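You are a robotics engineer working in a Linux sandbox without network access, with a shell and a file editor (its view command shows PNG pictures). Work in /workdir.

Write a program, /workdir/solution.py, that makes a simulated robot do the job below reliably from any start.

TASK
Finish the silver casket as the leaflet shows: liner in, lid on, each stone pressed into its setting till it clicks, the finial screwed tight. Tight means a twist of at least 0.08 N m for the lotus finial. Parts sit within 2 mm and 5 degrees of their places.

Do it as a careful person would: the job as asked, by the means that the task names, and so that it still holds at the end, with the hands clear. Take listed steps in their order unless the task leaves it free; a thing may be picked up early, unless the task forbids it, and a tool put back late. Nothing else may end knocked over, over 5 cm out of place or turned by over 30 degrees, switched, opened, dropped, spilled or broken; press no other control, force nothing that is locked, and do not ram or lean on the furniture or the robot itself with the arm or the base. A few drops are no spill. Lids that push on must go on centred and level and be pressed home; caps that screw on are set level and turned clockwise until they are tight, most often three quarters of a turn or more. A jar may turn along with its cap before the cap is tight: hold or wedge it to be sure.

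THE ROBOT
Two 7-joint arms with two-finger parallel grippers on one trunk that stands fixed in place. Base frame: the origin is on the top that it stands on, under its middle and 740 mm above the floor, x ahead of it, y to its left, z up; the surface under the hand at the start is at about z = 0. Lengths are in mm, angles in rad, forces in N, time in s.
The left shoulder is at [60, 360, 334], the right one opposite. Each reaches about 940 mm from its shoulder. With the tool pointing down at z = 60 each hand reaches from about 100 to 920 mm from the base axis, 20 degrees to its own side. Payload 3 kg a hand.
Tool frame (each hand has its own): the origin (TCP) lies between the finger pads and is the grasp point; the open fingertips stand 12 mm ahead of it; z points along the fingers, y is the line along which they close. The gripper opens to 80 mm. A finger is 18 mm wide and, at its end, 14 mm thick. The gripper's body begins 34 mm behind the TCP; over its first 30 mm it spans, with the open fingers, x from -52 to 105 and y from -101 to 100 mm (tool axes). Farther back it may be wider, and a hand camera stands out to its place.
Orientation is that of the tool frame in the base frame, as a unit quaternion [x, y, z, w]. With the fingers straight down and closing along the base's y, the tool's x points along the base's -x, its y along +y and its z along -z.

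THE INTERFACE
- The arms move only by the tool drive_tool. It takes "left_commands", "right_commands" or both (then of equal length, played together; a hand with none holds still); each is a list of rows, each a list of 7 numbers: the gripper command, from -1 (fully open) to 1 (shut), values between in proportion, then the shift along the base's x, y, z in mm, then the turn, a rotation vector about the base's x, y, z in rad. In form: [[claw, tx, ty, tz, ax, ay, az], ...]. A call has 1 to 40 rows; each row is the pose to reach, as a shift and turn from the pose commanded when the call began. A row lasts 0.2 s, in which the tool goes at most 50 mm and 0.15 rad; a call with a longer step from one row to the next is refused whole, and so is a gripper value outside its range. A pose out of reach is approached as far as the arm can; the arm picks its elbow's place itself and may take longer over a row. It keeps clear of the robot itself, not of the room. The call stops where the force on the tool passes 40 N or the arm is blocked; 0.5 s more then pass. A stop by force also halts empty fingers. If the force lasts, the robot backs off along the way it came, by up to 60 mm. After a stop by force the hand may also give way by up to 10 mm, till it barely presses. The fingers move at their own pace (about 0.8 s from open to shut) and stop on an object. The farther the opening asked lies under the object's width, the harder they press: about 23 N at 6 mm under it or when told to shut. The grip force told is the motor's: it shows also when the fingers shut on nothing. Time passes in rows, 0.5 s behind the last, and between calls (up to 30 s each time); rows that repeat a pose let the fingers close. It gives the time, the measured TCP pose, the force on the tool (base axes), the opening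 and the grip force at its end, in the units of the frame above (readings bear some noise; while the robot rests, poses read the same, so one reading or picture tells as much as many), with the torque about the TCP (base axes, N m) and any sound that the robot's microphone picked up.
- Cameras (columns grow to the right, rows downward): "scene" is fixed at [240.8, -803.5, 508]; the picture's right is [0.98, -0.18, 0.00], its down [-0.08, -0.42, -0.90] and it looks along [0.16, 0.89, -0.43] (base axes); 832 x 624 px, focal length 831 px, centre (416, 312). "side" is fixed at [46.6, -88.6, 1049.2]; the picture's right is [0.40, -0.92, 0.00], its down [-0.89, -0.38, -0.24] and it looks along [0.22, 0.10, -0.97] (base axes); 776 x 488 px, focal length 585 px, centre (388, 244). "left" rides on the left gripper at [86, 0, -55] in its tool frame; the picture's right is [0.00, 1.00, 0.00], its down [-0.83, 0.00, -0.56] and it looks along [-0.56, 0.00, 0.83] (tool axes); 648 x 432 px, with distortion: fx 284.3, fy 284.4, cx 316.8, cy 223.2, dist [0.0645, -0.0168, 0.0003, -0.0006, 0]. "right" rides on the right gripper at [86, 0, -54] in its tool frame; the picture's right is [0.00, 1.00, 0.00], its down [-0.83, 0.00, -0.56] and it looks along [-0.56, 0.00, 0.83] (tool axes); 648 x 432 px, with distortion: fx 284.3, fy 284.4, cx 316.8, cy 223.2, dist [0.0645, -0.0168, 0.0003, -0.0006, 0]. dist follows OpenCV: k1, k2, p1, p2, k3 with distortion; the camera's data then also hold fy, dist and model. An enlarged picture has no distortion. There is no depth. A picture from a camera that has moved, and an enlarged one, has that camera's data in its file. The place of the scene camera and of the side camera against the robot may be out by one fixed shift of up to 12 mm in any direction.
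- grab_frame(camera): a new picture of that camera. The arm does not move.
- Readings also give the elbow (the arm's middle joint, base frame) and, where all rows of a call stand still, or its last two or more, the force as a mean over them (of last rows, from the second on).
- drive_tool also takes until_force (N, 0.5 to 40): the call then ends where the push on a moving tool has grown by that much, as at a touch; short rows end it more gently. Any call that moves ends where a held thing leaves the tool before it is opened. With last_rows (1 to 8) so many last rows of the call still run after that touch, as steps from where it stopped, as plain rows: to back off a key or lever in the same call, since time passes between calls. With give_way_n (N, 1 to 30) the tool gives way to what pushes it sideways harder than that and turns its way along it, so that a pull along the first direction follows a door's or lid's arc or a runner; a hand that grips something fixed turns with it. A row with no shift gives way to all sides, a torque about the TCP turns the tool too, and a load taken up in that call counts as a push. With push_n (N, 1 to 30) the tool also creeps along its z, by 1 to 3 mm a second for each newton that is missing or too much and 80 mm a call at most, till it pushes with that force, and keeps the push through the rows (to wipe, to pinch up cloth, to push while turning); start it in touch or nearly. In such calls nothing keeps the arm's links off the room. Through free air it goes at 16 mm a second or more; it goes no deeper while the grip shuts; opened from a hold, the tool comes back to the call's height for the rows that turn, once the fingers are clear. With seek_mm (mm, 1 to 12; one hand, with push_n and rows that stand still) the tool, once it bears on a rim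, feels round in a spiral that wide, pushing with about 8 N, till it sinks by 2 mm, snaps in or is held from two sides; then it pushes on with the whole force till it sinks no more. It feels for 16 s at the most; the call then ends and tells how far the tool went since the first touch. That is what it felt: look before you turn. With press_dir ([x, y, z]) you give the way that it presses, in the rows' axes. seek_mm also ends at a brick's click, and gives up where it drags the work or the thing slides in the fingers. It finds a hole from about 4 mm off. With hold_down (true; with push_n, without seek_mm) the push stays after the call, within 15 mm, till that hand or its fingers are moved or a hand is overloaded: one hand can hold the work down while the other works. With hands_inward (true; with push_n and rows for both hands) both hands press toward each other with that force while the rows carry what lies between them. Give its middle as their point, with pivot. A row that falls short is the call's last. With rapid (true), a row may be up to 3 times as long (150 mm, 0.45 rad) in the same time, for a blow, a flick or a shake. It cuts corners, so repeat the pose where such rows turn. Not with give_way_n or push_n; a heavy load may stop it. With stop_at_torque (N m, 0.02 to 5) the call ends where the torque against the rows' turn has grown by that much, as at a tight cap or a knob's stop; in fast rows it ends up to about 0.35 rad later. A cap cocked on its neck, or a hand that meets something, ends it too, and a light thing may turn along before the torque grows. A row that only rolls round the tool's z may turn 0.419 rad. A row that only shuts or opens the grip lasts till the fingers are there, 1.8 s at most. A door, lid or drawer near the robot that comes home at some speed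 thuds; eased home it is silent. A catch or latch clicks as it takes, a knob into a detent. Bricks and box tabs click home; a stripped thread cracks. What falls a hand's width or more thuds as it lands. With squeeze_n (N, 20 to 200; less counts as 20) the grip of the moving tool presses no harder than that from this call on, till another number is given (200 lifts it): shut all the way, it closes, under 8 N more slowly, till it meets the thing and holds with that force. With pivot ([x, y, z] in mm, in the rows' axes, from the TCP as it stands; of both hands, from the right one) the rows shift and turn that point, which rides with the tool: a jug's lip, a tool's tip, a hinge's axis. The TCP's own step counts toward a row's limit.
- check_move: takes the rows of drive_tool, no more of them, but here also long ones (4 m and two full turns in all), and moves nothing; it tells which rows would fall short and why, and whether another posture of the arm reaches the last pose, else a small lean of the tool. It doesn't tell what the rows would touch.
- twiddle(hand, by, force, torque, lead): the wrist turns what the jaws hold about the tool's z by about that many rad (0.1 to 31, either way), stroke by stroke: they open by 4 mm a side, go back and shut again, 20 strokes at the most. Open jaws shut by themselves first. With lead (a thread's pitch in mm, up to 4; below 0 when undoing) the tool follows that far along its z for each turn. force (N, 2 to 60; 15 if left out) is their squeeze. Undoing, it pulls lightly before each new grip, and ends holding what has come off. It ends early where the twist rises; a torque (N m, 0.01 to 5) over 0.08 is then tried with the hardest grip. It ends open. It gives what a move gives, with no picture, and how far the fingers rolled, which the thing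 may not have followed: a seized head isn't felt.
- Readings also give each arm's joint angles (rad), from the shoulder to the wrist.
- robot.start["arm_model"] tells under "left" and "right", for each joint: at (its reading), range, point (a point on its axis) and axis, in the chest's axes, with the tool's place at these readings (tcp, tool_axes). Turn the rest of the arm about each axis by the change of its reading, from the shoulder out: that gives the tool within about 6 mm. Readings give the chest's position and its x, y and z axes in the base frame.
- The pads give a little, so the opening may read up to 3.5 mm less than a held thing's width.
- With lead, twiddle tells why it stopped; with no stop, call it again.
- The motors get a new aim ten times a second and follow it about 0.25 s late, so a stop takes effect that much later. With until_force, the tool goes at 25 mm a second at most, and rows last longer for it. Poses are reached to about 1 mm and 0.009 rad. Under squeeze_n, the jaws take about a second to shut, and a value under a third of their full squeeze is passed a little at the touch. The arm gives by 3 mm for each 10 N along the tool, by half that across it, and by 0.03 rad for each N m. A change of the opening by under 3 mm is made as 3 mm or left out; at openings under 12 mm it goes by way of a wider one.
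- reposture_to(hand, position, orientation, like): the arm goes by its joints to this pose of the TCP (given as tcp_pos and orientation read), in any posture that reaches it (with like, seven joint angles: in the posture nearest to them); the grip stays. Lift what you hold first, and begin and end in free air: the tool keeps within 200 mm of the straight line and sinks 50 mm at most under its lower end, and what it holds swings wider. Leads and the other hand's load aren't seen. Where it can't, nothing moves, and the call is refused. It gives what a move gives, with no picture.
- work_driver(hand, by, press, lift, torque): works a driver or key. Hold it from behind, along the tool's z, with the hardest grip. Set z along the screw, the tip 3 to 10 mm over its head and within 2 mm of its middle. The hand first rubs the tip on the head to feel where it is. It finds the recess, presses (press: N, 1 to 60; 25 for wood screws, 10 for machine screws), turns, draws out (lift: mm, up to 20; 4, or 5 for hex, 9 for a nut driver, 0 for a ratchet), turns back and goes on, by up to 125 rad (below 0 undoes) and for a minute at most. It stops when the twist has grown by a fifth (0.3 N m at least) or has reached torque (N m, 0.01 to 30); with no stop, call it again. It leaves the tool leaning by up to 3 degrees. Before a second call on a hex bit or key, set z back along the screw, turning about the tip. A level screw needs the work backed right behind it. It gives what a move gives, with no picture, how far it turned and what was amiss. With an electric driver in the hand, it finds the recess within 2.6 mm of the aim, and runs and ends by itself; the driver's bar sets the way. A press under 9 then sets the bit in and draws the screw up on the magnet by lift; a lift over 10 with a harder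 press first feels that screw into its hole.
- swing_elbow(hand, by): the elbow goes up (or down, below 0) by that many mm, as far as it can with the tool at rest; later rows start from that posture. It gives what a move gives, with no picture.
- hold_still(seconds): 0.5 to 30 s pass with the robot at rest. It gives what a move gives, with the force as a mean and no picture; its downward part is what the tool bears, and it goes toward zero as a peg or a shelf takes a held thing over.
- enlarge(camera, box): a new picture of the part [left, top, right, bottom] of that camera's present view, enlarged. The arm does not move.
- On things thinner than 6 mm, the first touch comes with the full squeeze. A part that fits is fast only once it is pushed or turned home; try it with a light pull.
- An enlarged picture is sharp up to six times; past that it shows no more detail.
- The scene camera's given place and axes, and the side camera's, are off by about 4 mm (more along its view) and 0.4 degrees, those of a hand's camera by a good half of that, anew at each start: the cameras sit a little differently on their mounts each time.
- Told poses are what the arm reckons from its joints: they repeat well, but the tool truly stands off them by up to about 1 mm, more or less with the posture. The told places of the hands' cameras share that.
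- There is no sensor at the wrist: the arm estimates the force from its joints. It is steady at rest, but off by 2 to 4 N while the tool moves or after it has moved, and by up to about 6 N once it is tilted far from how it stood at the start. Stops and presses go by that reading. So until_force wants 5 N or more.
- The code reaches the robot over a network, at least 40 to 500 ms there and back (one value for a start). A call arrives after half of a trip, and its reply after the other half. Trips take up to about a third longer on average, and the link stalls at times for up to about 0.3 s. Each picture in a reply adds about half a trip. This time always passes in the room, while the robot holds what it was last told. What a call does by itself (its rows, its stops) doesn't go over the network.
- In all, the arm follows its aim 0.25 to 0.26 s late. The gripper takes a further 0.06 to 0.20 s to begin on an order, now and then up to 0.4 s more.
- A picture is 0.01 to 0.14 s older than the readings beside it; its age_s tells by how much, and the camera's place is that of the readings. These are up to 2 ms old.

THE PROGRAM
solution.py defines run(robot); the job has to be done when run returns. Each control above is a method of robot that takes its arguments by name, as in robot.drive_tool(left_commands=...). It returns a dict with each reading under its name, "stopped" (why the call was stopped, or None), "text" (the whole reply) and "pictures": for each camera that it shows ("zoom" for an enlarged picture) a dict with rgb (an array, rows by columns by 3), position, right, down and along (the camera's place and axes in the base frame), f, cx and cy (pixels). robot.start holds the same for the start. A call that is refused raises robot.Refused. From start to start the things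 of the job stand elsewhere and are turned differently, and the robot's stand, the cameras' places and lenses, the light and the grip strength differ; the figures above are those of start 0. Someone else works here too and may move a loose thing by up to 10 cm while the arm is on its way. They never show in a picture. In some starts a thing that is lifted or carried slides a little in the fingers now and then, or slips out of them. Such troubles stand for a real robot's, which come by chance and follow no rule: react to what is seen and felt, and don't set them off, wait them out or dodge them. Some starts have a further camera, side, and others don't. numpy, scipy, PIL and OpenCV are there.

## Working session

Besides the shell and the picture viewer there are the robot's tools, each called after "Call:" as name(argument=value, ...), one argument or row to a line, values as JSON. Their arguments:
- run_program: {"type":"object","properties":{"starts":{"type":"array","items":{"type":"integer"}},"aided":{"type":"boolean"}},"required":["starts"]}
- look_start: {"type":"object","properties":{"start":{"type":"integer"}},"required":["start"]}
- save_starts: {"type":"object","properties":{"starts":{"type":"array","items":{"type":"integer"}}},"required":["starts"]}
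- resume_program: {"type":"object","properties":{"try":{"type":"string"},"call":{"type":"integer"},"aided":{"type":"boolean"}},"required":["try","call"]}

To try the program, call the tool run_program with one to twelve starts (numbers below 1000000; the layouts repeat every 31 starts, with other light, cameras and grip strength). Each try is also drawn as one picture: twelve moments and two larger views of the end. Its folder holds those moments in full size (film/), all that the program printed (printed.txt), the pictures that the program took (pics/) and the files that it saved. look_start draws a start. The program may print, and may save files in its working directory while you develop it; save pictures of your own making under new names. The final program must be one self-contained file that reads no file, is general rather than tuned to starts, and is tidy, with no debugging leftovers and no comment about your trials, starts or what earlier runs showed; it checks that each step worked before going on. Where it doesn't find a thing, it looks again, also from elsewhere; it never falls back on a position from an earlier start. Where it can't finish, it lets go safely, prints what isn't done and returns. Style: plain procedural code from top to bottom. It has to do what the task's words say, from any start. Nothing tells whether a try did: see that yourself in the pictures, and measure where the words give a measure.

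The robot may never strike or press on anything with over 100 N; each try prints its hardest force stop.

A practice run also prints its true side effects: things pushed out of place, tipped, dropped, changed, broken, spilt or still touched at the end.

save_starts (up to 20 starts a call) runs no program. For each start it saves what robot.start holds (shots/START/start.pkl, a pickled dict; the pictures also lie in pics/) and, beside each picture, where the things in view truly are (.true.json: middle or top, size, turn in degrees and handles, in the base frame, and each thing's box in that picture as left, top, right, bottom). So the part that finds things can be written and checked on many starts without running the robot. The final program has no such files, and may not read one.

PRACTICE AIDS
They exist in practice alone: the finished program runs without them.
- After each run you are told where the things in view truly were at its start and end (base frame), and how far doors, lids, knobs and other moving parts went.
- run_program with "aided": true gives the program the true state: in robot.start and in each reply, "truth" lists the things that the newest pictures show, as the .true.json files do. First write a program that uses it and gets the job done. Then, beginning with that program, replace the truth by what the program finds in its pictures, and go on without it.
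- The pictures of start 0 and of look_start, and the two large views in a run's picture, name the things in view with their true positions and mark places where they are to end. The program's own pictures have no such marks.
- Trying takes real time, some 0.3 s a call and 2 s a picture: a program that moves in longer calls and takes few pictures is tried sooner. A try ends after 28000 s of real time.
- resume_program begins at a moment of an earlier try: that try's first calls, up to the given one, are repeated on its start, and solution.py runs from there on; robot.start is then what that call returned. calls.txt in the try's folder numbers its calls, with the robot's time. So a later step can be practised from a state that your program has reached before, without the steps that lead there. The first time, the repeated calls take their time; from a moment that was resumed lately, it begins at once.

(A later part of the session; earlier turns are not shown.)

View /workdir/v/m.png

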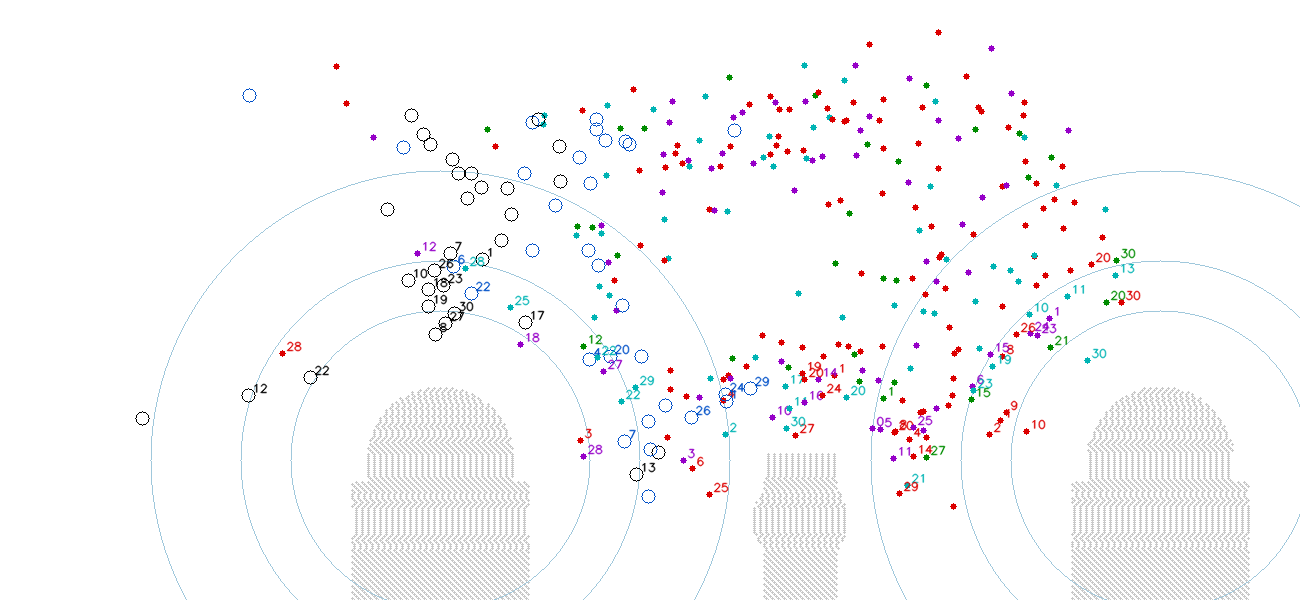

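```bash
cd /workdir; ls dev dev/src; wc -l dev/src/*.py; cat dev/build.sh
```

```text
dev:
base.py
build.sh
c1.py
c2.py
c3.py
c4.py
c5.py
c6.py
e1.py
e2.py
e3.py
e4.py
e5.py
e6.py
e7.py
e8.py
e9.py
ed.py
k004.npy
lid004.npy
mont.py
off.py
resume.sh
sol.py
src
t.py
t1.py
t2.py
t_box.py
t_plan.py
t_survey.py
tr.sh
vis.py

dev/src:
00_head.py
05_parts.py
10_kin.py
20_room.py
30_move.py
40_see.py
45_fit.py
50_survey.py
55_measure.py
60_plan.py
70_handle.py
80_assemble.py
90_main.py
99_trace.py
   81 dev/src/00_head.py
   58 dev/src/05_parts.py
   77 dev/src/10_kin.py
   86 dev/src/20_room.py
  208 dev/src/30_move.py
   65 dev/src/40_see.py
  127 dev/src/45_fit.py
  168 dev/src/50_survey.py
  175 dev/src/55_measure.py
  144 dev/src/60_plan.py
  105 dev/src/70_handle.py
  156 dev/src/80_assemble.py
   49 dev/src/90_main.py
   21 dev/src/99_trace.py
 1520 total
#!/bin/bash
# build.sh [final]  -> /workdir/solution.py (and dev/sol.py for offline use)
cd /workdir/dev
cat src/*.py > sol.py
if [ "$1" = final ]; then grep -v '#D$' sol.py > ../solution.py; else cp sol.py ../solution.py; fi
[ -n "$2" ] && cat "$2" >> ../solution.py
python3 -c "import ast;ast.parse(open('/workdir/solution.py').read())"
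```

```bash
cd /workdir; cat dev/src/00_head.py dev/src/05_parts.py dev/src/10_kin.py dev/src/20_room.py
```

```text
"""Finish the silver casket: liner in, lid on, stones pressed home, finial screwed tight.

Lengths are in mm and angles in degrees (joint angles in rad). Poses are 4x4 matrices.
A part's own frame has its origin in the middle of its underside and z up.
"""
import cv2
import numpy as np
from scipy.optimize import least_squares
from scipy.spatial.transform import Rotation

HANDS = ("left", "right")
SIDE = {"left": 1, "right": -1}
FINGERTIP = 12.0        # how far the fingertips stand ahead of the grasp point
TRANSITS = (150, 200, 270, 360)     # heights of the grasp point on the way from place to place

state = {}              # the robot, its latest readings and what is known of the bench


class Stuck(Exception):
    """The job cannot go on."""


# ---------------------------------------------------------------- geometry

def pose(position=(0, 0, 0), axes=np.eye(3)):
    T = np.eye(4)
    T[:3, :3], T[:3, 3] = axes, position
    return T


def shift(x=0.0, y=0.0, z=0.0):
    return pose((x, y, z))


def turn(x=0.0, y=0.0, z=0.0):
    return pose(axes=Rotation.from_rotvec([x, y, z], degrees=True).as_matrix())


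def inverse(T):
    return pose(-T[:3, :3].T @ T[:3, 3], T[:3, :3].T)


def apply(T, points):
    return np.asarray(points, float) @ T[:3, :3].T + T[:3, 3]


def unit(v):
    return v / (np.linalg.norm(v, axis=-1, keepdims=True) + 1e-12)


def downward(yaw, tilt=0.0):
    """A tool that points down, leaning toward the heading yaw by tilt (camera side up)."""
    return turn(z=yaw) @ turn(y=180 + tilt)


def heading(T):
    return np.degrees(np.arctan2(T[1, 0], T[0, 0]))


def lean(T):
    return np.degrees(np.arccos(np.clip(T[2, 2], -1, 1)))


def difference(A, B):
    """The shift and the rotation vector (rad) that take pose A to pose B."""
    return B[:3, 3] - A[:3, 3], Rotation.from_matrix(B[:3, :3] @ A[:3, :3].T).as_rotvec()


def apart(A, B):
    step, spin = difference(A, B)
    return np.linalg.norm(step), np.degrees(np.linalg.norm(spin))


def at_height(T, z):
    return shift(z=z - T[2, 3]) @ T


def lattice(xs, ys, zs):
    return np.stack(np.meshgrid(xs, ys, zs, indexing="ij"), -1).reshape(-1, 3).astype(float)


# ---------------------------------------------------------------- the parts' shapes
# Edges are arrays of points, each with the direction of the edge there.

def rectangle(a, b, z, centre=(0, 0), spacing=3.0):
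    corners = np.array([[a, b, z], [-a, b, z], [-a, -b, z], [a, -b, z]], float) + [*centre, 0]
    return np.vstack([line(p, q, spacing) for p, q in zip(corners, np.roll(corners, -1, 0))])


def line(p, q, spacing=3.0):
    p, q = np.array(p, float), np.array(q, float)
    count = max(2, round(np.linalg.norm(q - p) / spacing))
    share = (np.arange(count)[:, None] + 0.5) / count
    return np.stack([p + share * (q - p), np.tile(unit(q - p), (count, 1))], 1)


def oval(a, b, z, centre=(0, 0), count=16):
    angle = np.arange(count) * 2 * np.pi / count
    points = np.c_[centre[0] + a * np.cos(angle), centre[1] + b * np.sin(angle), np.full(count, z)]
    return np.stack([points, unit(np.c_[-a * np.sin(angle), b * np.cos(angle), 0 * angle])], 1)


def block(a, b, z, centre=(0, 0)):
    return lattice([-a, a], [-b, b], [0, z]) + [*centre, 0]


def layered(outline, profile):
    """The corners of a solid whose outline is scaled as the profile says at each height."""
    return np.vstack([outline * [scale, scale, 0] + [0, 0, z] for scale, z in profile])


LID_TOP = 10.0          # the lid's top face, over the lid's underside
BOSS_TOP = 24.0
STONES = ("turquoise", "amethyst", "garnet")
SETTINGS = {"turquoise": [(31, 0), (-31, 0)], "amethyst": [(0, 29), (0, -29)],
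            "garnet": [(46, 29), (46, -29), (-46, 29), (-46, -29)]}
HUES = {"turquoise": (-1, 1, 0), "amethyst": (0, -1, 1), "garnet": (1, -1, 0)}   # weights of log RGB
FINIAL_PROFILE = [(9, 0), (9, 9), (10.3, 12), (10.3, 20), (7.8, 26), (3, 31), (0.8, 34)]
CORNERS = {
    "turquoise": layered(oval(8, 11, 0)[:, 0], [(1, 0), (1, 6.3), (0.9, 8.7), (0.45, 11)]),
    "amethyst": layered(block(6.5, 6.5, 0)[::2], [(1, 0), (1, 6), (0.7, 10)]),
    "garnet": layered(oval(6, 6, 0)[:, 0], [(1, 0), (1, 6.5), (0.88, 8), (0.45, 10)]),
    "finial": layered(oval(1, 1, 0, count=24)[:, 0], FINIAL_PROFILE)}
SOLIDS = {
    "casket": [block(77, 57, 12), block(59, 41, 52)],
    "liner": [block(54, 36, 28)],
    "lid": [block(59, 41, LID_TOP), block(7, 7, BOSS_TOP), block(2.5, 2.5, 32)]
    + [block(8, 8 + 4 * (kind == "turquoise"), LID_TOP + 3.4, at) for kind in STONES for at in SETTINGS[kind]],
    "board": [block(72.5, 80, 8)],
    **{kind: [corners] for kind, corners in CORNERS.items()}}
EDGES = {
    "casket": np.vstack([rectangle(58, 40, 52), rectangle(54.7, 36.7, 50.7)]),
    "liner": np.vstack([rectangle(54, 36, 27), rectangle(51, 33, 27)] + [line((x, -31, 27.5), (x, 31, 27.5), 2) for x in (3, -3)]),
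    "lid": np.vstack([rectangle(59, 41, LID_TOP - 1.05)]
                     + [rectangle(12.5, 7, LID_TOP, (x, y), 1.8) for x in (23.5, -23.5) for y in (29, -29)]),
    "board": rectangle(72.5, 80, 8)}
SKIRTS = {"liner": rectangle(54, 36, 2.4), "lid": rectangle(59, 41, 6)}   # seen from outside only


# ---------------------------------------------------------------- the arms' kinematics

def forward(hand, q):
    """Tool positions and axes, and each joint's point and axis, for rows of joint angles."""
    model = state["arms"][hand]
    R = np.tile(np.eye(3), (len(q), 1, 1))
    origin = np.tile(state["chest"], (len(q), 1))
    points, axes = [], []
    for j in range(7):
        axis, point = unit(np.array(model["axis"][j])), np.array(model["point"][j])
        points.append(R @ point + origin)
        axes.append(R @ axis)
        K = np.cross(np.eye(3), axis)
        angle = (q[:, j] - model["at"][j])[:, None, None]
        R = R @ (np.eye(3) + np.sin(angle) * K + (1 - np.cos(angle)) * (K @ K))
        origin = points[-1] - R @ point
    return (R @ np.array(model["tcp"]) + origin, R @ np.array(model["tool_axes"]).T,
            np.stack(points, 1), np.stack(axes, 1))


def strain(hand, q):
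    """How awkward postures are (near joint limits, twisted), and the gradient of that."""
    low, high = np.array(state["arms"][hand]["range"]).T
    under, over = np.exp((low - q) / 0.15), np.exp((q - high) / 0.15)
    twist = np.array([0, 0, 0.6, 0, 0.3, 0, 0])
    return (4 * (under + over) + twist * q * q).sum(1), 4 * (over - under) / 0.15 + 2 * twist * q


def solve_joints(hand, targets, q, rounds, relax=0.0):
    """Damped least squares from the rows of q to the targets; also tells which got there."""
    low, high = np.array(state["arms"][hand]["range"]).T
    for k in range(rounds):
        tcp, R, points, axes = forward(hand, q)
        spin = 0.5 * np.cross(R, targets[:, :3, :3], axis=1).sum(2)
        error = np.c_[(targets[:, :3, 3] - tcp) / 300, spin]
        J = np.concatenate([np.cross(axes, tcp[:, None] - points) / 300, axes], 2)
        drift = np.clip(-relax * (k < rounds - 5) * strain(hand, q)[1], -0.1, 0.1)
        wanted = error - (drift[:, None] @ J)[:, 0]
        normal = J.transpose(0, 2, 1) @ J + 3e-4 * np.eye(6)
        step = drift + (J @ np.linalg.solve(normal, wanted[..., None]))[..., 0]
        step /= np.maximum(1, np.abs(step).max(1, keepdims=True) / 0.4)
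        q = np.clip(q + step, low + 0.07, high - 0.07)
    facing = (R * targets[:, :3, :3]).sum((1, 2)) > 2
    return q, facing & (np.linalg.norm(error, axis=1) < 0.004)


def trespass(hand, q):
    """A cost for postures that come near the other arm's shoulder, or near one that was refused."""
    tcp, _, points, _ = forward(hand, q)
    ends = np.stack([tcp, points[:, 6], points[:, 4]], 1)[..., :2] * [1, SIDE[hand]]
    gap = np.linalg.norm(ends - (60, -360), axis=2).min(1)
    cost = np.where((gap < 200) | (ends[..., 1].min(1) < -335), np.inf, np.maximum(270 - gap, 0) / 20)
    for refused in state["refused"][hand]:
        cost += 8 * (np.abs(q - refused) < [0.25] * 6 + [0.6]).all(1)
    return cost


def postures(hand, targets):
    """For each tool pose the easiest posture that keeps the arm clear, and its cost."""
    low, high = np.array(state["arms"][hand]["range"]).T
    seeds = np.array([[0, 0.1, a, 2.4, b, 0.9, 0] for a in (0, -1, 1) for b in (0, -1.5, 1.5)])
    goals = np.repeat(np.array(targets), len(seeds), 0)
    q = np.tile(seeds, (len(targets), 1))
    tcp, R, points, axes = forward(hand, q)
    have, want = (tcp - points[:, 0]) @ [1, 1j, 0], (goals[:, :3, 3] - points[:, 0]) @ [1, 1j, 0]
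    q[:, 0] = axes[:, 0, 2] * np.angle(want / have)
    tcp, R, points, axes = forward(hand, q)
    roll = np.arctan2((goals[:, :3, 0] * np.cross(axes[:, 6], R[:, :, 0])).sum(1),
                      (goals[:, :3, 0] * R[:, :, 0]).sum(1))
    middle = (low[6] + high[6]) / 2
    q[:, 6] = (roll - middle + np.pi) % (2 * np.pi) + middle - np.pi
    q, reached = solve_joints(hand, goals, np.clip(q, low, high), 28, relax=0.15)
    cost = np.where(reached & (arm_clearance(hand, q) > 0), strain(hand, q)[0] + trespass(hand, q), np.inf)
    cost, q = cost.reshape(len(targets), -1), q.reshape(len(targets), -1, 7)
    return q[np.arange(len(q)), cost.argmin(1)], cost.min(1)


# ---------------------------------------------------------------- keeping clear of things

CELL = 2.0                                  # the bench is mapped in squares of this size
MAP_X, MAP_Y = np.meshgrid(np.arange(-200, 800, CELL), np.arange(-900, 900, CELL), indexing="ij")

HAND_BODY = np.vstack([
    lattice([-14, 0, 14], np.linspace(-100, 100, 19), [-34]),
    lattice([-22, 22], np.linspace(-102, 102, 19), [-62, -110]),
    lattice([-52, -40, -29], [-22, -8, 8, 22], [-44, -66, -89]),
    *[lattice([x], [-17, 0, 17], [z]) for x, z in ((93, -47), (102, -60), (111, -73), (74, -61), (50, -85))],
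    lattice([-60, 0, 60], [-60, 0, 60], [-108, -170])])


def finger_points(opening):
    tip = lattice(np.linspace(-9, 9, 5), opening / 2 + np.linspace(0.5, 14.5, 4), [FINGERTIP, 4, -6])
    root = lattice([-10, 0, 10], opening / 2 + np.array([14, 20, 26]), [-22])
    return np.vstack([tip, root, tip * [1, -1, 1], root * [1, -1, 1]])


def cells(points):
    """The map's row and column under each point."""
    i = np.rint((points[..., 0] - MAP_X[0, 0]) / CELL).astype(int)
    j = np.rint((points[..., 1] - MAP_Y[0, 0]) / CELL).astype(int)
    return i.clip(0, MAP_X.shape[0] - 1), j.clip(0, MAP_X.shape[1] - 1)


def disc(radius):
    return cv2.getStructuringElement(cv2.MORPH_ELLIPSE, (2 * round(radius / CELL) + 1,) * 2)


def footprint(points):
    """The map's squares under the convex hull of the points."""
    mask = np.zeros(MAP_X.shape, np.uint8)
    i, j = cells(points)
    cv2.fillConvexPoly(mask, cv2.convexHull(np.c_[j, i].astype(np.int32)), 1)
    return mask > 0


def robot_heights():
    """The heights of the robot's own fixed parts: camera post, its leaning pole, arm bases."""
    x, y = MAP_X, np.abs(MAP_Y)
    return np.max([
        95.0 * (np.hypot(x, y) < 48),
        117.0 * ((x < 67) & (y < 37)),
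        (y < 22) * np.clip(115 + 3.7 * (20 - x), 0, 900),
        np.clip(10 * (77 - np.hypot(x - 60, y - 360)), 0, 140),
        400.0 * (np.hypot(x - 60, y - 360) < 64),
        np.clip(4 * (97 - np.abs(y - 360)), 0, 140) * (x < 40)], 0).astype(np.float32)


def map_obstacles(without=None):
    """Maps the height of all that stands on the bench, grown by several margins."""
    heights = state["ground"].copy()
    for part in state["parts"]:
        if part is not without and part["pose"] is not None:
            for block in SOLIDS[part["kind"]]:
                points = apply(part["pose"], block)
                heights = np.maximum(heights, footprint(points) * np.float32(points[:, 2].max()))
    state["heights"] = {margin: cv2.dilate(heights, disc(margin)) for margin in (2, 8, 16, 56)}


def clearance(tools, points, margin):
    """For each tool pose, how far the lowest of its points stays over the obstacles."""
    tools = np.array(tools)
    placed = points @ tools[:, :3, :3].transpose(0, 2, 1) + tools[:, None, :3, 3]
    return (placed[..., 2] - state["heights"][margin][cells(placed)]).min(1)


def crowding(tools, opening, fingers=True):
    """A cost for each tool pose: none in the open, infinite where the hand would touch."""
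    cost = np.where(clearance(tools, HAND_BODY, 8) > 3, 0, np.inf)
    cost += 1.0 * (clearance(tools, HAND_BODY, 16) < 6) + 0.3 * (clearance(tools, HAND_BODY, 56) < 6)
    for margin, price in ((2, np.inf), (8, 1.0), (16, 0.3)) if fingers else ():
        cost += np.where(clearance(tools, finger_points(opening), margin) < 0.3, price, 0)
    return cost


def arm_clearance(hand, q):
    """For each posture, how far the forearm and the wrist stay over the obstacles."""
    points = forward(hand, q)[2]
    elbow, wrist, flange = points[:, 3], points[:, 4], points[:, 6]
    balls = np.stack([flange] + [wrist + k * (elbow - wrist) for k in (-0.05, 0.1, 0.25, 0.4)], 1)
    spare = (balls[..., 2] - 56 - state["heights"][56][cells(balls)]).min(1)
    return np.minimum(spare, elbow[:, 2] - 330)
```

```bash
cd /workdir; cat dev/src/30_move.py dev/src/40_see.py dev/src/45_fit.py
```

```text
# ---------------------------------------------------------------- moving

def call(control, **arguments):
    """Calls a control of the robot and keeps its readings and what was heard."""
    reply = getattr(state["robot"], control)(**arguments)
    if "left_tcp_pos" in reply:
        state["now"] = reply
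    if "truth" in reply: state["truth"] = reply["truth"]  #D
    state["calls"] = state.get("calls", 0) + 1  #D
    watch(control, reply)  #D
    state["heard"] += str(reply.get("heard") or "")
    if reply.get("heard") or (reply.get("stopped") and "asked" not in reply["stopped"]): trace("!!", control, reply.get("heard"), (reply.get("stopped") or "")[:100])  #D
    return reply


def reading(hand, name):
    return np.array(state["now"][f"{hand}_{name}"], float)


def tool(hand):
    return pose(reading(hand, "tcp_pos"), Rotation.from_quat(reading(hand, "orientation")).as_matrix())


def rows_for(hand, step, spin, stride=45.0, rest=0):
    count = int(np.ceil(max(np.linalg.norm(step) / stride, np.linalg.norm(spin) / 0.14, 1)))
    count = min(count, 40 - rest)
    shares = [k / count for k in range(1, count + 1)] + [1.0] * rest
    claw = 1 - state["opening"][hand] / 40
    return {f"{hand}_commands": [[float(v) for v in (claw, *step * s, *spin * s)] for s in shares]}


def nudge(hand, step, spin=(0, 0, 0), stride=45.0, rest=0, **options):
    """Shifts and turns the tool from where it was last sent. True if nothing stopped it."""
    rows = rows_for(hand, np.array(step, float), np.array(spin, float), stride, rest)
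    return not call("drive_tool", **rows, **options)["stopped"]


def can_reach(hand, target):
    rows = rows_for(hand, *difference(tool(hand), target), stride=25.0)
    return "fall short" not in call("check_move", **rows)["text"]


def move(hand, target, **options):
    """Moves the tool in a straight line. True if it got there."""
    free = nudge(hand, *difference(tool(hand), target), **options)
    gap, angle = apart(tool(hand), target)
    if not (free and gap < 4 and angle < 2): trace("move fell short", hand, target[:3, 3], gap, angle, free)  #D
    return free and gap < 4 and angle < 2


def settle(hand, target, within=0.3, **options):
    """Corrects the tool's pose until it reads as the target."""
    for share in (1, 0.8, 0.6, 0.6, 0.6):
        step, spin = difference(tool(hand), target)
        free = nudge(hand, share * step, share * spin, stride=1.5 if options else 4.0, rest=2, **options)
        gap, angle = apart(tool(hand), target)
        if not free or gap < within and angle < 0.5:
            break


def set_opening(hand, opening):
    state["opening"][hand] = float(np.clip(opening, 0, 80))
    nudge(hand, (0, 0, 0))


def lower(hand, depth, stride=3.0, force=9):
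    """Lowers the tool gently by depth or until it touches. True if it touched."""
    return not nudge(hand, (0, 0, -depth), stride=stride, until_force=force)


def rise(hand, z):
    """Takes the tool straight up to the height z, as far as the arm can."""
    if tool(hand)[2, 3] < z - 3:
        nudge(hand, (0, 0, z - tool(hand)[2, 3]))


def tool_path(hand, start, end, count):
    """The postures and the tool's poses on the way from one posture to another."""
    q = np.linspace(start, end, count)
    return q, [pose(p, axes) for p, axes in zip(*forward(hand, q)[:2])]


def hand_points(hand):
    """Points round the hand and what it holds, in the tool's frame."""
    points = [HAND_BODY, finger_points(state["opening"][hand])]
    if state["held"] and state["held"][0] == hand:
        points.append(corners(*state["held"][1:]))
    return np.vstack(points)


def swing_is_clear(hand, start, end):
    """Whether the hand and the arm stay well clear while the joints go from start to end."""
    q, tools = tool_path(hand, start, end, 30)
    return clearance(tools, hand_points(hand), 16).min() > 25 and arm_clearance(hand, q).min() > -5


def glide(hand, target, q):
    """Leads the tool along the way that it takes when the joints go to q. True if it got there."""
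    start, joints = tool(hand), reading(hand, "joint angles")
    tools = tool_path(hand, joints, q, int(np.clip(np.abs(q - joints).max() / 0.05, 4, 39)))[1]
    claw = 1 - state["opening"][hand] / 40
    rows = {f"{hand}_commands": [[claw, *np.concatenate(difference(start, T)).tolist()] for T in tools[1:-1] + [target]]}
    try:
        return ("fall short" not in call("check_move", **rows)["text"] and not call("drive_tool", **rows)["stopped"]
                and apart(tool(hand), target)[0] < 5)
    except state["robot"].Refused:
        return False


def swing(hand, target, q):
    """Takes the arm by its joints to the target, in the posture q. True if it got there."""
    try:
        call("reposture_to", hand=hand, position=target[:3, 3].tolist(), like=q.tolist(),
             orientation=Rotation.from_matrix(target[:3, :3]).as_quat().tolist())
    except state["robot"].Refused as refusal:
        trace("swing refused", hand, target[:3, 3], q, refusal)  #D
        return False
    if np.abs(reading(hand, "joint angles") - q).max() > .3: trace("posture differs", reading(hand, "joint angles"), q)  #D
    return apart(tool(hand), target)[0] < 5


def raised(hand, target, q, z):
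    """The target and its posture carried straight up to the height z; None if out of reach."""
    top = at_height(target, max(z, target[2, 3]))
    for height in np.linspace(target[2, 3], top[2, 3], 5)[1:]:
        rows, reached = solve_joints(hand, at_height(target, height)[None], q[None], 9, relax=0.03)
        q = rows[0]
        if not reached[0]:
            return None
    return top, q


def swing_over(hand, target, q):
    """Takes the tool through free air, no higher than it has to, to a place right over the target."""
    for z in TRANSITS:
        way = raised(hand, target, q, z)
        if way is None:
            break
        rise(hand, z)
        if swing_is_clear(hand, reading(hand, "joint angles"), way[1]):
            return swing(hand, *way) or glide(hand, *way)
    return False


def waypoint(hand, x, y, z):
    """Swings the hand to a free place on its own side, if need be from high over the bench."""
    target = shift(x, SIDE[hand] * y, z) @ downward(SIDE[hand] * np.degrees(np.arctan2(y - 360, x - 60)))
    q = postures(hand, [target])[0][0]
    if swing_over(hand, target, q):
        return True
    hand_back_off(hand)
    level = pose(tool(hand)[:3, 3], downward(0)[:3, :3])
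    return tool(hand)[2, 3] > 400 and swing(hand, level, postures(hand, [level])[0][0]) and swing_over(hand, target, q)


def hand_back_off(hand):
    """Draws the hand up and toward the free middle of its reach."""
    rise(hand, 430)
    here = tool(hand)
    middle = np.array([430, SIDE[hand] * 250, 430])
    return move(hand, pose(middle, here[:3, :3]))


def park(hand):
    if not state["parked"][hand]:
        state["parked"][hand] = waypoint(hand, 170, 760, 430)
    if not state["parked"][hand]:
        raise Stuck(f"the {hand} arm cannot be moved out of the way")


def way_is_clear(hand, target):
    """Whether the tool can go to the target in a straight line."""
    step, spin = difference(tool(hand), target)
    tools = [varied(tool(hand), share * np.r_[step, np.degrees(spin)]) for share in np.linspace(0, 1, 12)]
    return clearance(tools, hand_points(hand), 8).min() > 4 and can_reach(hand, target)


def travel(hand, target, q, height=0):
    """Parks the other arm and brings this one to that height over the target, from above.
    True if it got there."""
    park(HANDS[hand == "left"])
    state["parked"][hand] = False
    end = shift(z=height) @ target
    near = apart(tool(hand), end)[0] < 30 and (np.abs(reading(hand, "joint angles") - q) < [0.5] * 6 + [1.7]).all()
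    if near and way_is_clear(hand, end) and move(hand, end):
        return True
    if swing_over(hand, target, q) or waypoint(hand, 400, 150, 170 if state["held"] else 400) and swing_over(hand, target, q):
        if can_reach(hand, target) and move(hand, end, stride=25):
            return True
    trace("travel failed", hand, target[:3, 3], q)  #D
    state["refused"][hand].append(q)
    return False


def travel_to_any(targets, costs=None, hands=HANDS):
    """Brings a hand to the easiest of the tool poses. Gives the hand, or None."""
    costs = crowding(targets, 40) + (0 if costs is None else np.array(costs))
    options = []
    for hand in hands:
        q, effort = postures(hand, targets)
        total = costs + effort + 0.7 * state["parked"][hand]
        options += [(total[i], hand, i, q[i]) for i in np.flatnonzero(np.isfinite(total))]
    for _, hand, i, q in sorted(options, key=lambda option: option[0])[:6]:
        if travel(hand, targets[i], q):
            return hand
    return None


# ---------------------------------------------------------------- pictures

def told_camera(picture):
    return pose(picture["position"], np.array([picture["right"], picture["down"], picture["along"]]).T)


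def make_view(hand, picture):
    """A hand camera's picture, with the tool's pose and the calibrated camera's pose."""
    holder = told_camera(picture) @ inverse(state["told mount"][hand])
    smooth = cv2.GaussianBlur(np.asarray(picture["rgb"], np.float32), (0, 0), 0.8)
    view = dict(picture, hand=hand, tool=holder, camera=holder @ state["mount"][hand],
                opening=float(reading(hand, "width")), log=np.log(smooth + 12))
    grain = np.median(np.linalg.norm(np.diff(view["log"], axis=0), axis=2))
    return dict(view, free=unobstructed(view), grain=grain)


def project(view, points):
    """Where points of the base frame fall in a view, in pixels."""
    seen = apply(inverse(view["camera"]), points)
    depth = np.maximum(seen[..., 2], 1)
    x, y = seen[..., 0] / depth, seen[..., 1] / depth
    if view.get("dist") is not None:
        k1, k2, p1, p2, k3 = view["dist"]
        r2 = np.minimum(x * x + y * y, 2.5)
        gain = 1 + r2 * (k1 + r2 * (k2 + r2 * k3))
        x, y = (x * gain + 2 * p1 * x * y + p2 * (r2 + 2 * x * x),
                y * gain + 2 * p2 * x * y + p1 * (r2 + 2 * y * y))
    return np.stack([view["cx"] + view["f"] * x, view["cy"] + view.get("fy", view["f"]) * y], -1) - 0.5


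def sample(image, pixels):
    """The image's values at an array of pixels (rows by columns by 2)."""
    return cv2.remap(image, pixels.astype(np.float32), None, cv2.INTER_LINEAR, borderMode=cv2.BORDER_REPLICATE)


def unobstructed(view):
    """The part of a view that the hand's own fingers leave free."""
    mask = np.zeros(view["log"].shape[:2], np.uint8)
    mask[5:-3, 4:-4] = 1
    inner = view["opening"] / 2 - 0.4
    for side in (1, -1):
        for block in (lattice([-9.4, 9.4], [inner, inner + 16], [-7, 12.2]),
                      np.vstack([lattice([-11, 11], [inner + 8, inner + 21], [-5]),
                                 lattice([-12, 12], [inner + 14, inner + 32], [-40])])):
            outline = project(view, apply(view["tool"], block * [1, side, 1]))
            cv2.fillConvexPoly(mask, cv2.convexHull(outline.astype(np.int32)), 0)
    return mask


def wide_view(hand):
    return make_view(hand, call("grab_frame", camera=hand)["pictures"][hand])


def close_view(hand, points, margin):
    """An enlarged view of the points, with a margin round them."""
    lens = dict(state["lens"][hand], camera=tool(hand) @ state["mount"][hand])
    sideways = margin * np.vstack([lens["camera"][:3, :2].T, -lens["camera"][:3, :2].T])
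    pixels = project(lens, points[:, None] + sideways).reshape(-1, 2)
    size = np.array(lens["rgb"].shape[1::-1])
    low = np.clip(pixels.min(0), 0, size - 40)
    high = np.clip(pixels.max(0), low + 40, size)
    reply = call("enlarge", camera=hand, box=[int(v) for v in (*low, *high)])
    return make_view(hand, reply["pictures"]["zoom"])


# ---------------------------------------------------------------- fitting shapes to pictures

def varied(T, change):
    """The pose T, shifted by the first three numbers and turned about its origin by the last three."""
    return pose(T[:3, 3] + change[:3], turn(*change[3:6])[:3, :3] @ T[:3, :3])


def placed(T, edges):
    return np.stack([apply(T, edges[:, 0]), edges[:, 1] @ T[:3, :3].T], 1)


def magnification(view, point):
    """Pixels to the mm at that point."""
    return view["f"] / max(apply(inverse(view["camera"]), point)[2], 20)


def edge_pixels(view, edges):
    """Where edge points fall in a view, and the edges' normals there."""
    pixels = project(view, edges[:, 0])
    along = unit(project(view, edges[:, 0] + 0.1 * edges[:, 1]) - pixels)
    return pixels, along[:, ::-1] * [1, -1]


def nearest_edges(view, edges, reach):
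    """For each edge point: the clearest edge that the picture has within reach, its normal, and
    a weight that is zero where the point is hidden or has no edge near it."""
    pixels, normals = edge_pixels(view, edges)
    reach = max(1.5, reach * magnification(view, edges[:, 0].mean(0)))
    steps = np.arange(-reach - 1, reach + 1.1, 0.5)
    across = pixels[:, None] + steps[:, None] * normals[:, None]
    profile = sum(sample(view["log"], across + k * normals[:, None, ::-1] * [1, -1]) for k in (-2, 0, 2)) / 3
    slope, steps = np.linalg.norm(profile[:, 2:] - profile[:, :-2], axis=2), steps[1:-1]
    best = (slope * np.exp(-0.5 * (steps / reach) ** 2))[:, 1:-1].argmax(1) + 1
    before, peak, after = (slope[np.arange(len(best)), best + k] for k in (-1, 0, 1))
    offset = steps[best] + 0.25 * np.clip((before - after) / np.minimum(before - 2 * peak + after, -1e-6), -2, 2)
    shown = sample(view["free"], pixels[:, None])[:, 0] > 0
    weight = shown * (peak >= np.maximum(before, after)) * np.clip((peak - 2 * view["grain"]) / 0.05, 0, 1)
    return pixels + offset[:, None] * normals, normals, weight, shown


def fit_edges(model, spread, reaches):
    """Fits the numbers of a model, which gives pairs of a view and edges, to the pictures.
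    Gives the numbers and the share of the visible edge points that then lie on an edge."""
    x = np.zeros(len(spread))
    for reach in reaches:
        matches = [nearest_edges(view, edges, reach) for view, edges in model(x)]

        def gaps(numbers):
            return np.concatenate([
                ((project(view, edges[:, 0]) - match[0]) * match[1]).sum(1) / magnification(view, edges[:, 0].mean(0))
                for (view, edges), match in zip(model(numbers), matches)])

        weights, shown = (np.concatenate([match[k] for match in matches]) for k in (2, 3))
        scale = max(0.08, reach / 5)
        x = least_squares(lambda numbers: np.r_[np.arcsinh(gaps(numbers) / scale) * weights, 2 * numbers / spread],
                          x, max_nfev=8, x_scale=np.array(spread, float)).x
    return x, ((np.abs(gaps(x)) < 0.3) * (weights > 0.1)).sum() / max(shown.sum(), 0.3 * len(shown))


def edge_scores(views, shape, start, changes, blur):
    """How well a shape's edges fit the views, blurred by so many mm, at each change of the start pose."""
    axes = Rotation.from_rotvec(changes[:, 3:], degrees=True).as_matrix() @ start[:3, :3]
    scores = 0
    for view in views:
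        edges = shape(view, start)
        sigma = np.clip(blur * magnification(view, start[:3, 3]), 0.8, 9)
        image = cv2.GaussianBlur(view["log"], (0, 0), sigma) * np.float32(sigma / 8)
        pixels = project(view, edges[:, 0] @ axes.transpose(0, 2, 1) + (start[:3, 3] + changes[:, :3])[:, None])
        normals = edge_pixels(view, placed(start, edges))[1]
        slope = (sample(cv2.Sobel(image, -1, 1, 0), pixels) * normals[:, :1]
                 + sample(cv2.Sobel(image, -1, 0, 1), pixels) * normals[:, 1:])
        scores = scores + (np.tanh(np.linalg.norm(slope, axis=2) / 0.06) * sample(view["free"], pixels)).mean(1)
    return scores


def search_edges(views, shape, start, spread):
    """Searches widely round the start pose for the pose at which a shape's edges fit best."""
    spread = np.array(spread, float)
    for count in (1500, 800, 400, 400, 300, 300, 300):
        changes = state["random"].normal(size=(count, 6)) * spread
        best = changes[np.argsort(-edge_scores(views, shape, start, changes, 0.3 * spread[:2].max()))[:20]]
        start, spread = varied(start, best.mean(0)), np.maximum(1.2 * best.std(0), 0.5 * spread)
    return start


def slide_edges(views, shape, start):
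    """Tries all small level shifts of a pose, for a fit may have caught the edge next to the right one."""
    steps = np.arange(-18, 19) * 0.35
    changes = np.pad(lattice(steps, steps, [0]), ((0, 0), (0, 3)))
    return varied(start, changes[edge_scores(views, shape, start, changes, 0.2).argmax()])


def finger_edges(opening):
    lines = [((8.3, 1.5, 11.2), (8.3, 12, 11.3)), ((-9, 1, -4.05), (-9, 7, -4.05)), ((9, 9.25, -4), (9, 9.25, 9)),
             ((9, 14.2, -4), (9, 14.1, 9)), ((-7, 7.9, -4.5), (7, 7.9, -4.5)), ((9, 10, -4.7), (9, 13.5, -4.7))]
    return np.vstack([line(*(np.array(ends) + [0, opening / 2, -1.1]) * [1, side, 1], 0.9)
                      for ends in lines for side in (1, -1)])


def calibrate(hand):
    """Finds how the camera sits on the hand, from where it sees the open and the shut fingers."""
    views = []
    for opening in (80, 8):
        set_opening(hand, opening)
        call("hold_still", seconds=0.5)
        views.append(close_view(hand, apply(tool(hand), finger_edges(opening)[:, 0]), 9))
        views[-1]["free"][5:-5, 5:-5] = 1
    state["mount"][hand] = finger_mount(views)


def finger_mount(views):
    told, camera = views[0]["tool"], views[0]["camera"]
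    fits = []
    while len(fits) < 2 or len(fits) < 6 and max(fit[0] for fit in fits) < 0.7:
        start = search_edges(views, lambda view, T: finger_edges(view["opening"]), told, [2.5, 2.5, 2.5, 0, 0, 0])

        def model(x):
            fingers = varied(start, np.r_[x[:3], x[3] * camera[:3, 2]])
            return [(view, placed(fingers, finger_edges(view["opening"] + slack))) for view, slack in zip(views, x[4:])]

        x, quality = fit_edges(model, [3, 3, 3, 0.15, 0.05, 0.3], [1.0, 0.6, 0.4])
        fits.append((quality, inverse(varied(start, np.r_[x[:3], x[3] * camera[:3, 2]])) @ camera))
    quality, mount = max(fits, key=lambda fit: fit[0])
    trace("calibrated", [round(fit[0], 2) for fit in fits], mount[:3, 3], (inverse(told) @ camera)[:3, 3])  #D
    return mount if quality > 0.5 else inverse(told) @ camera
```

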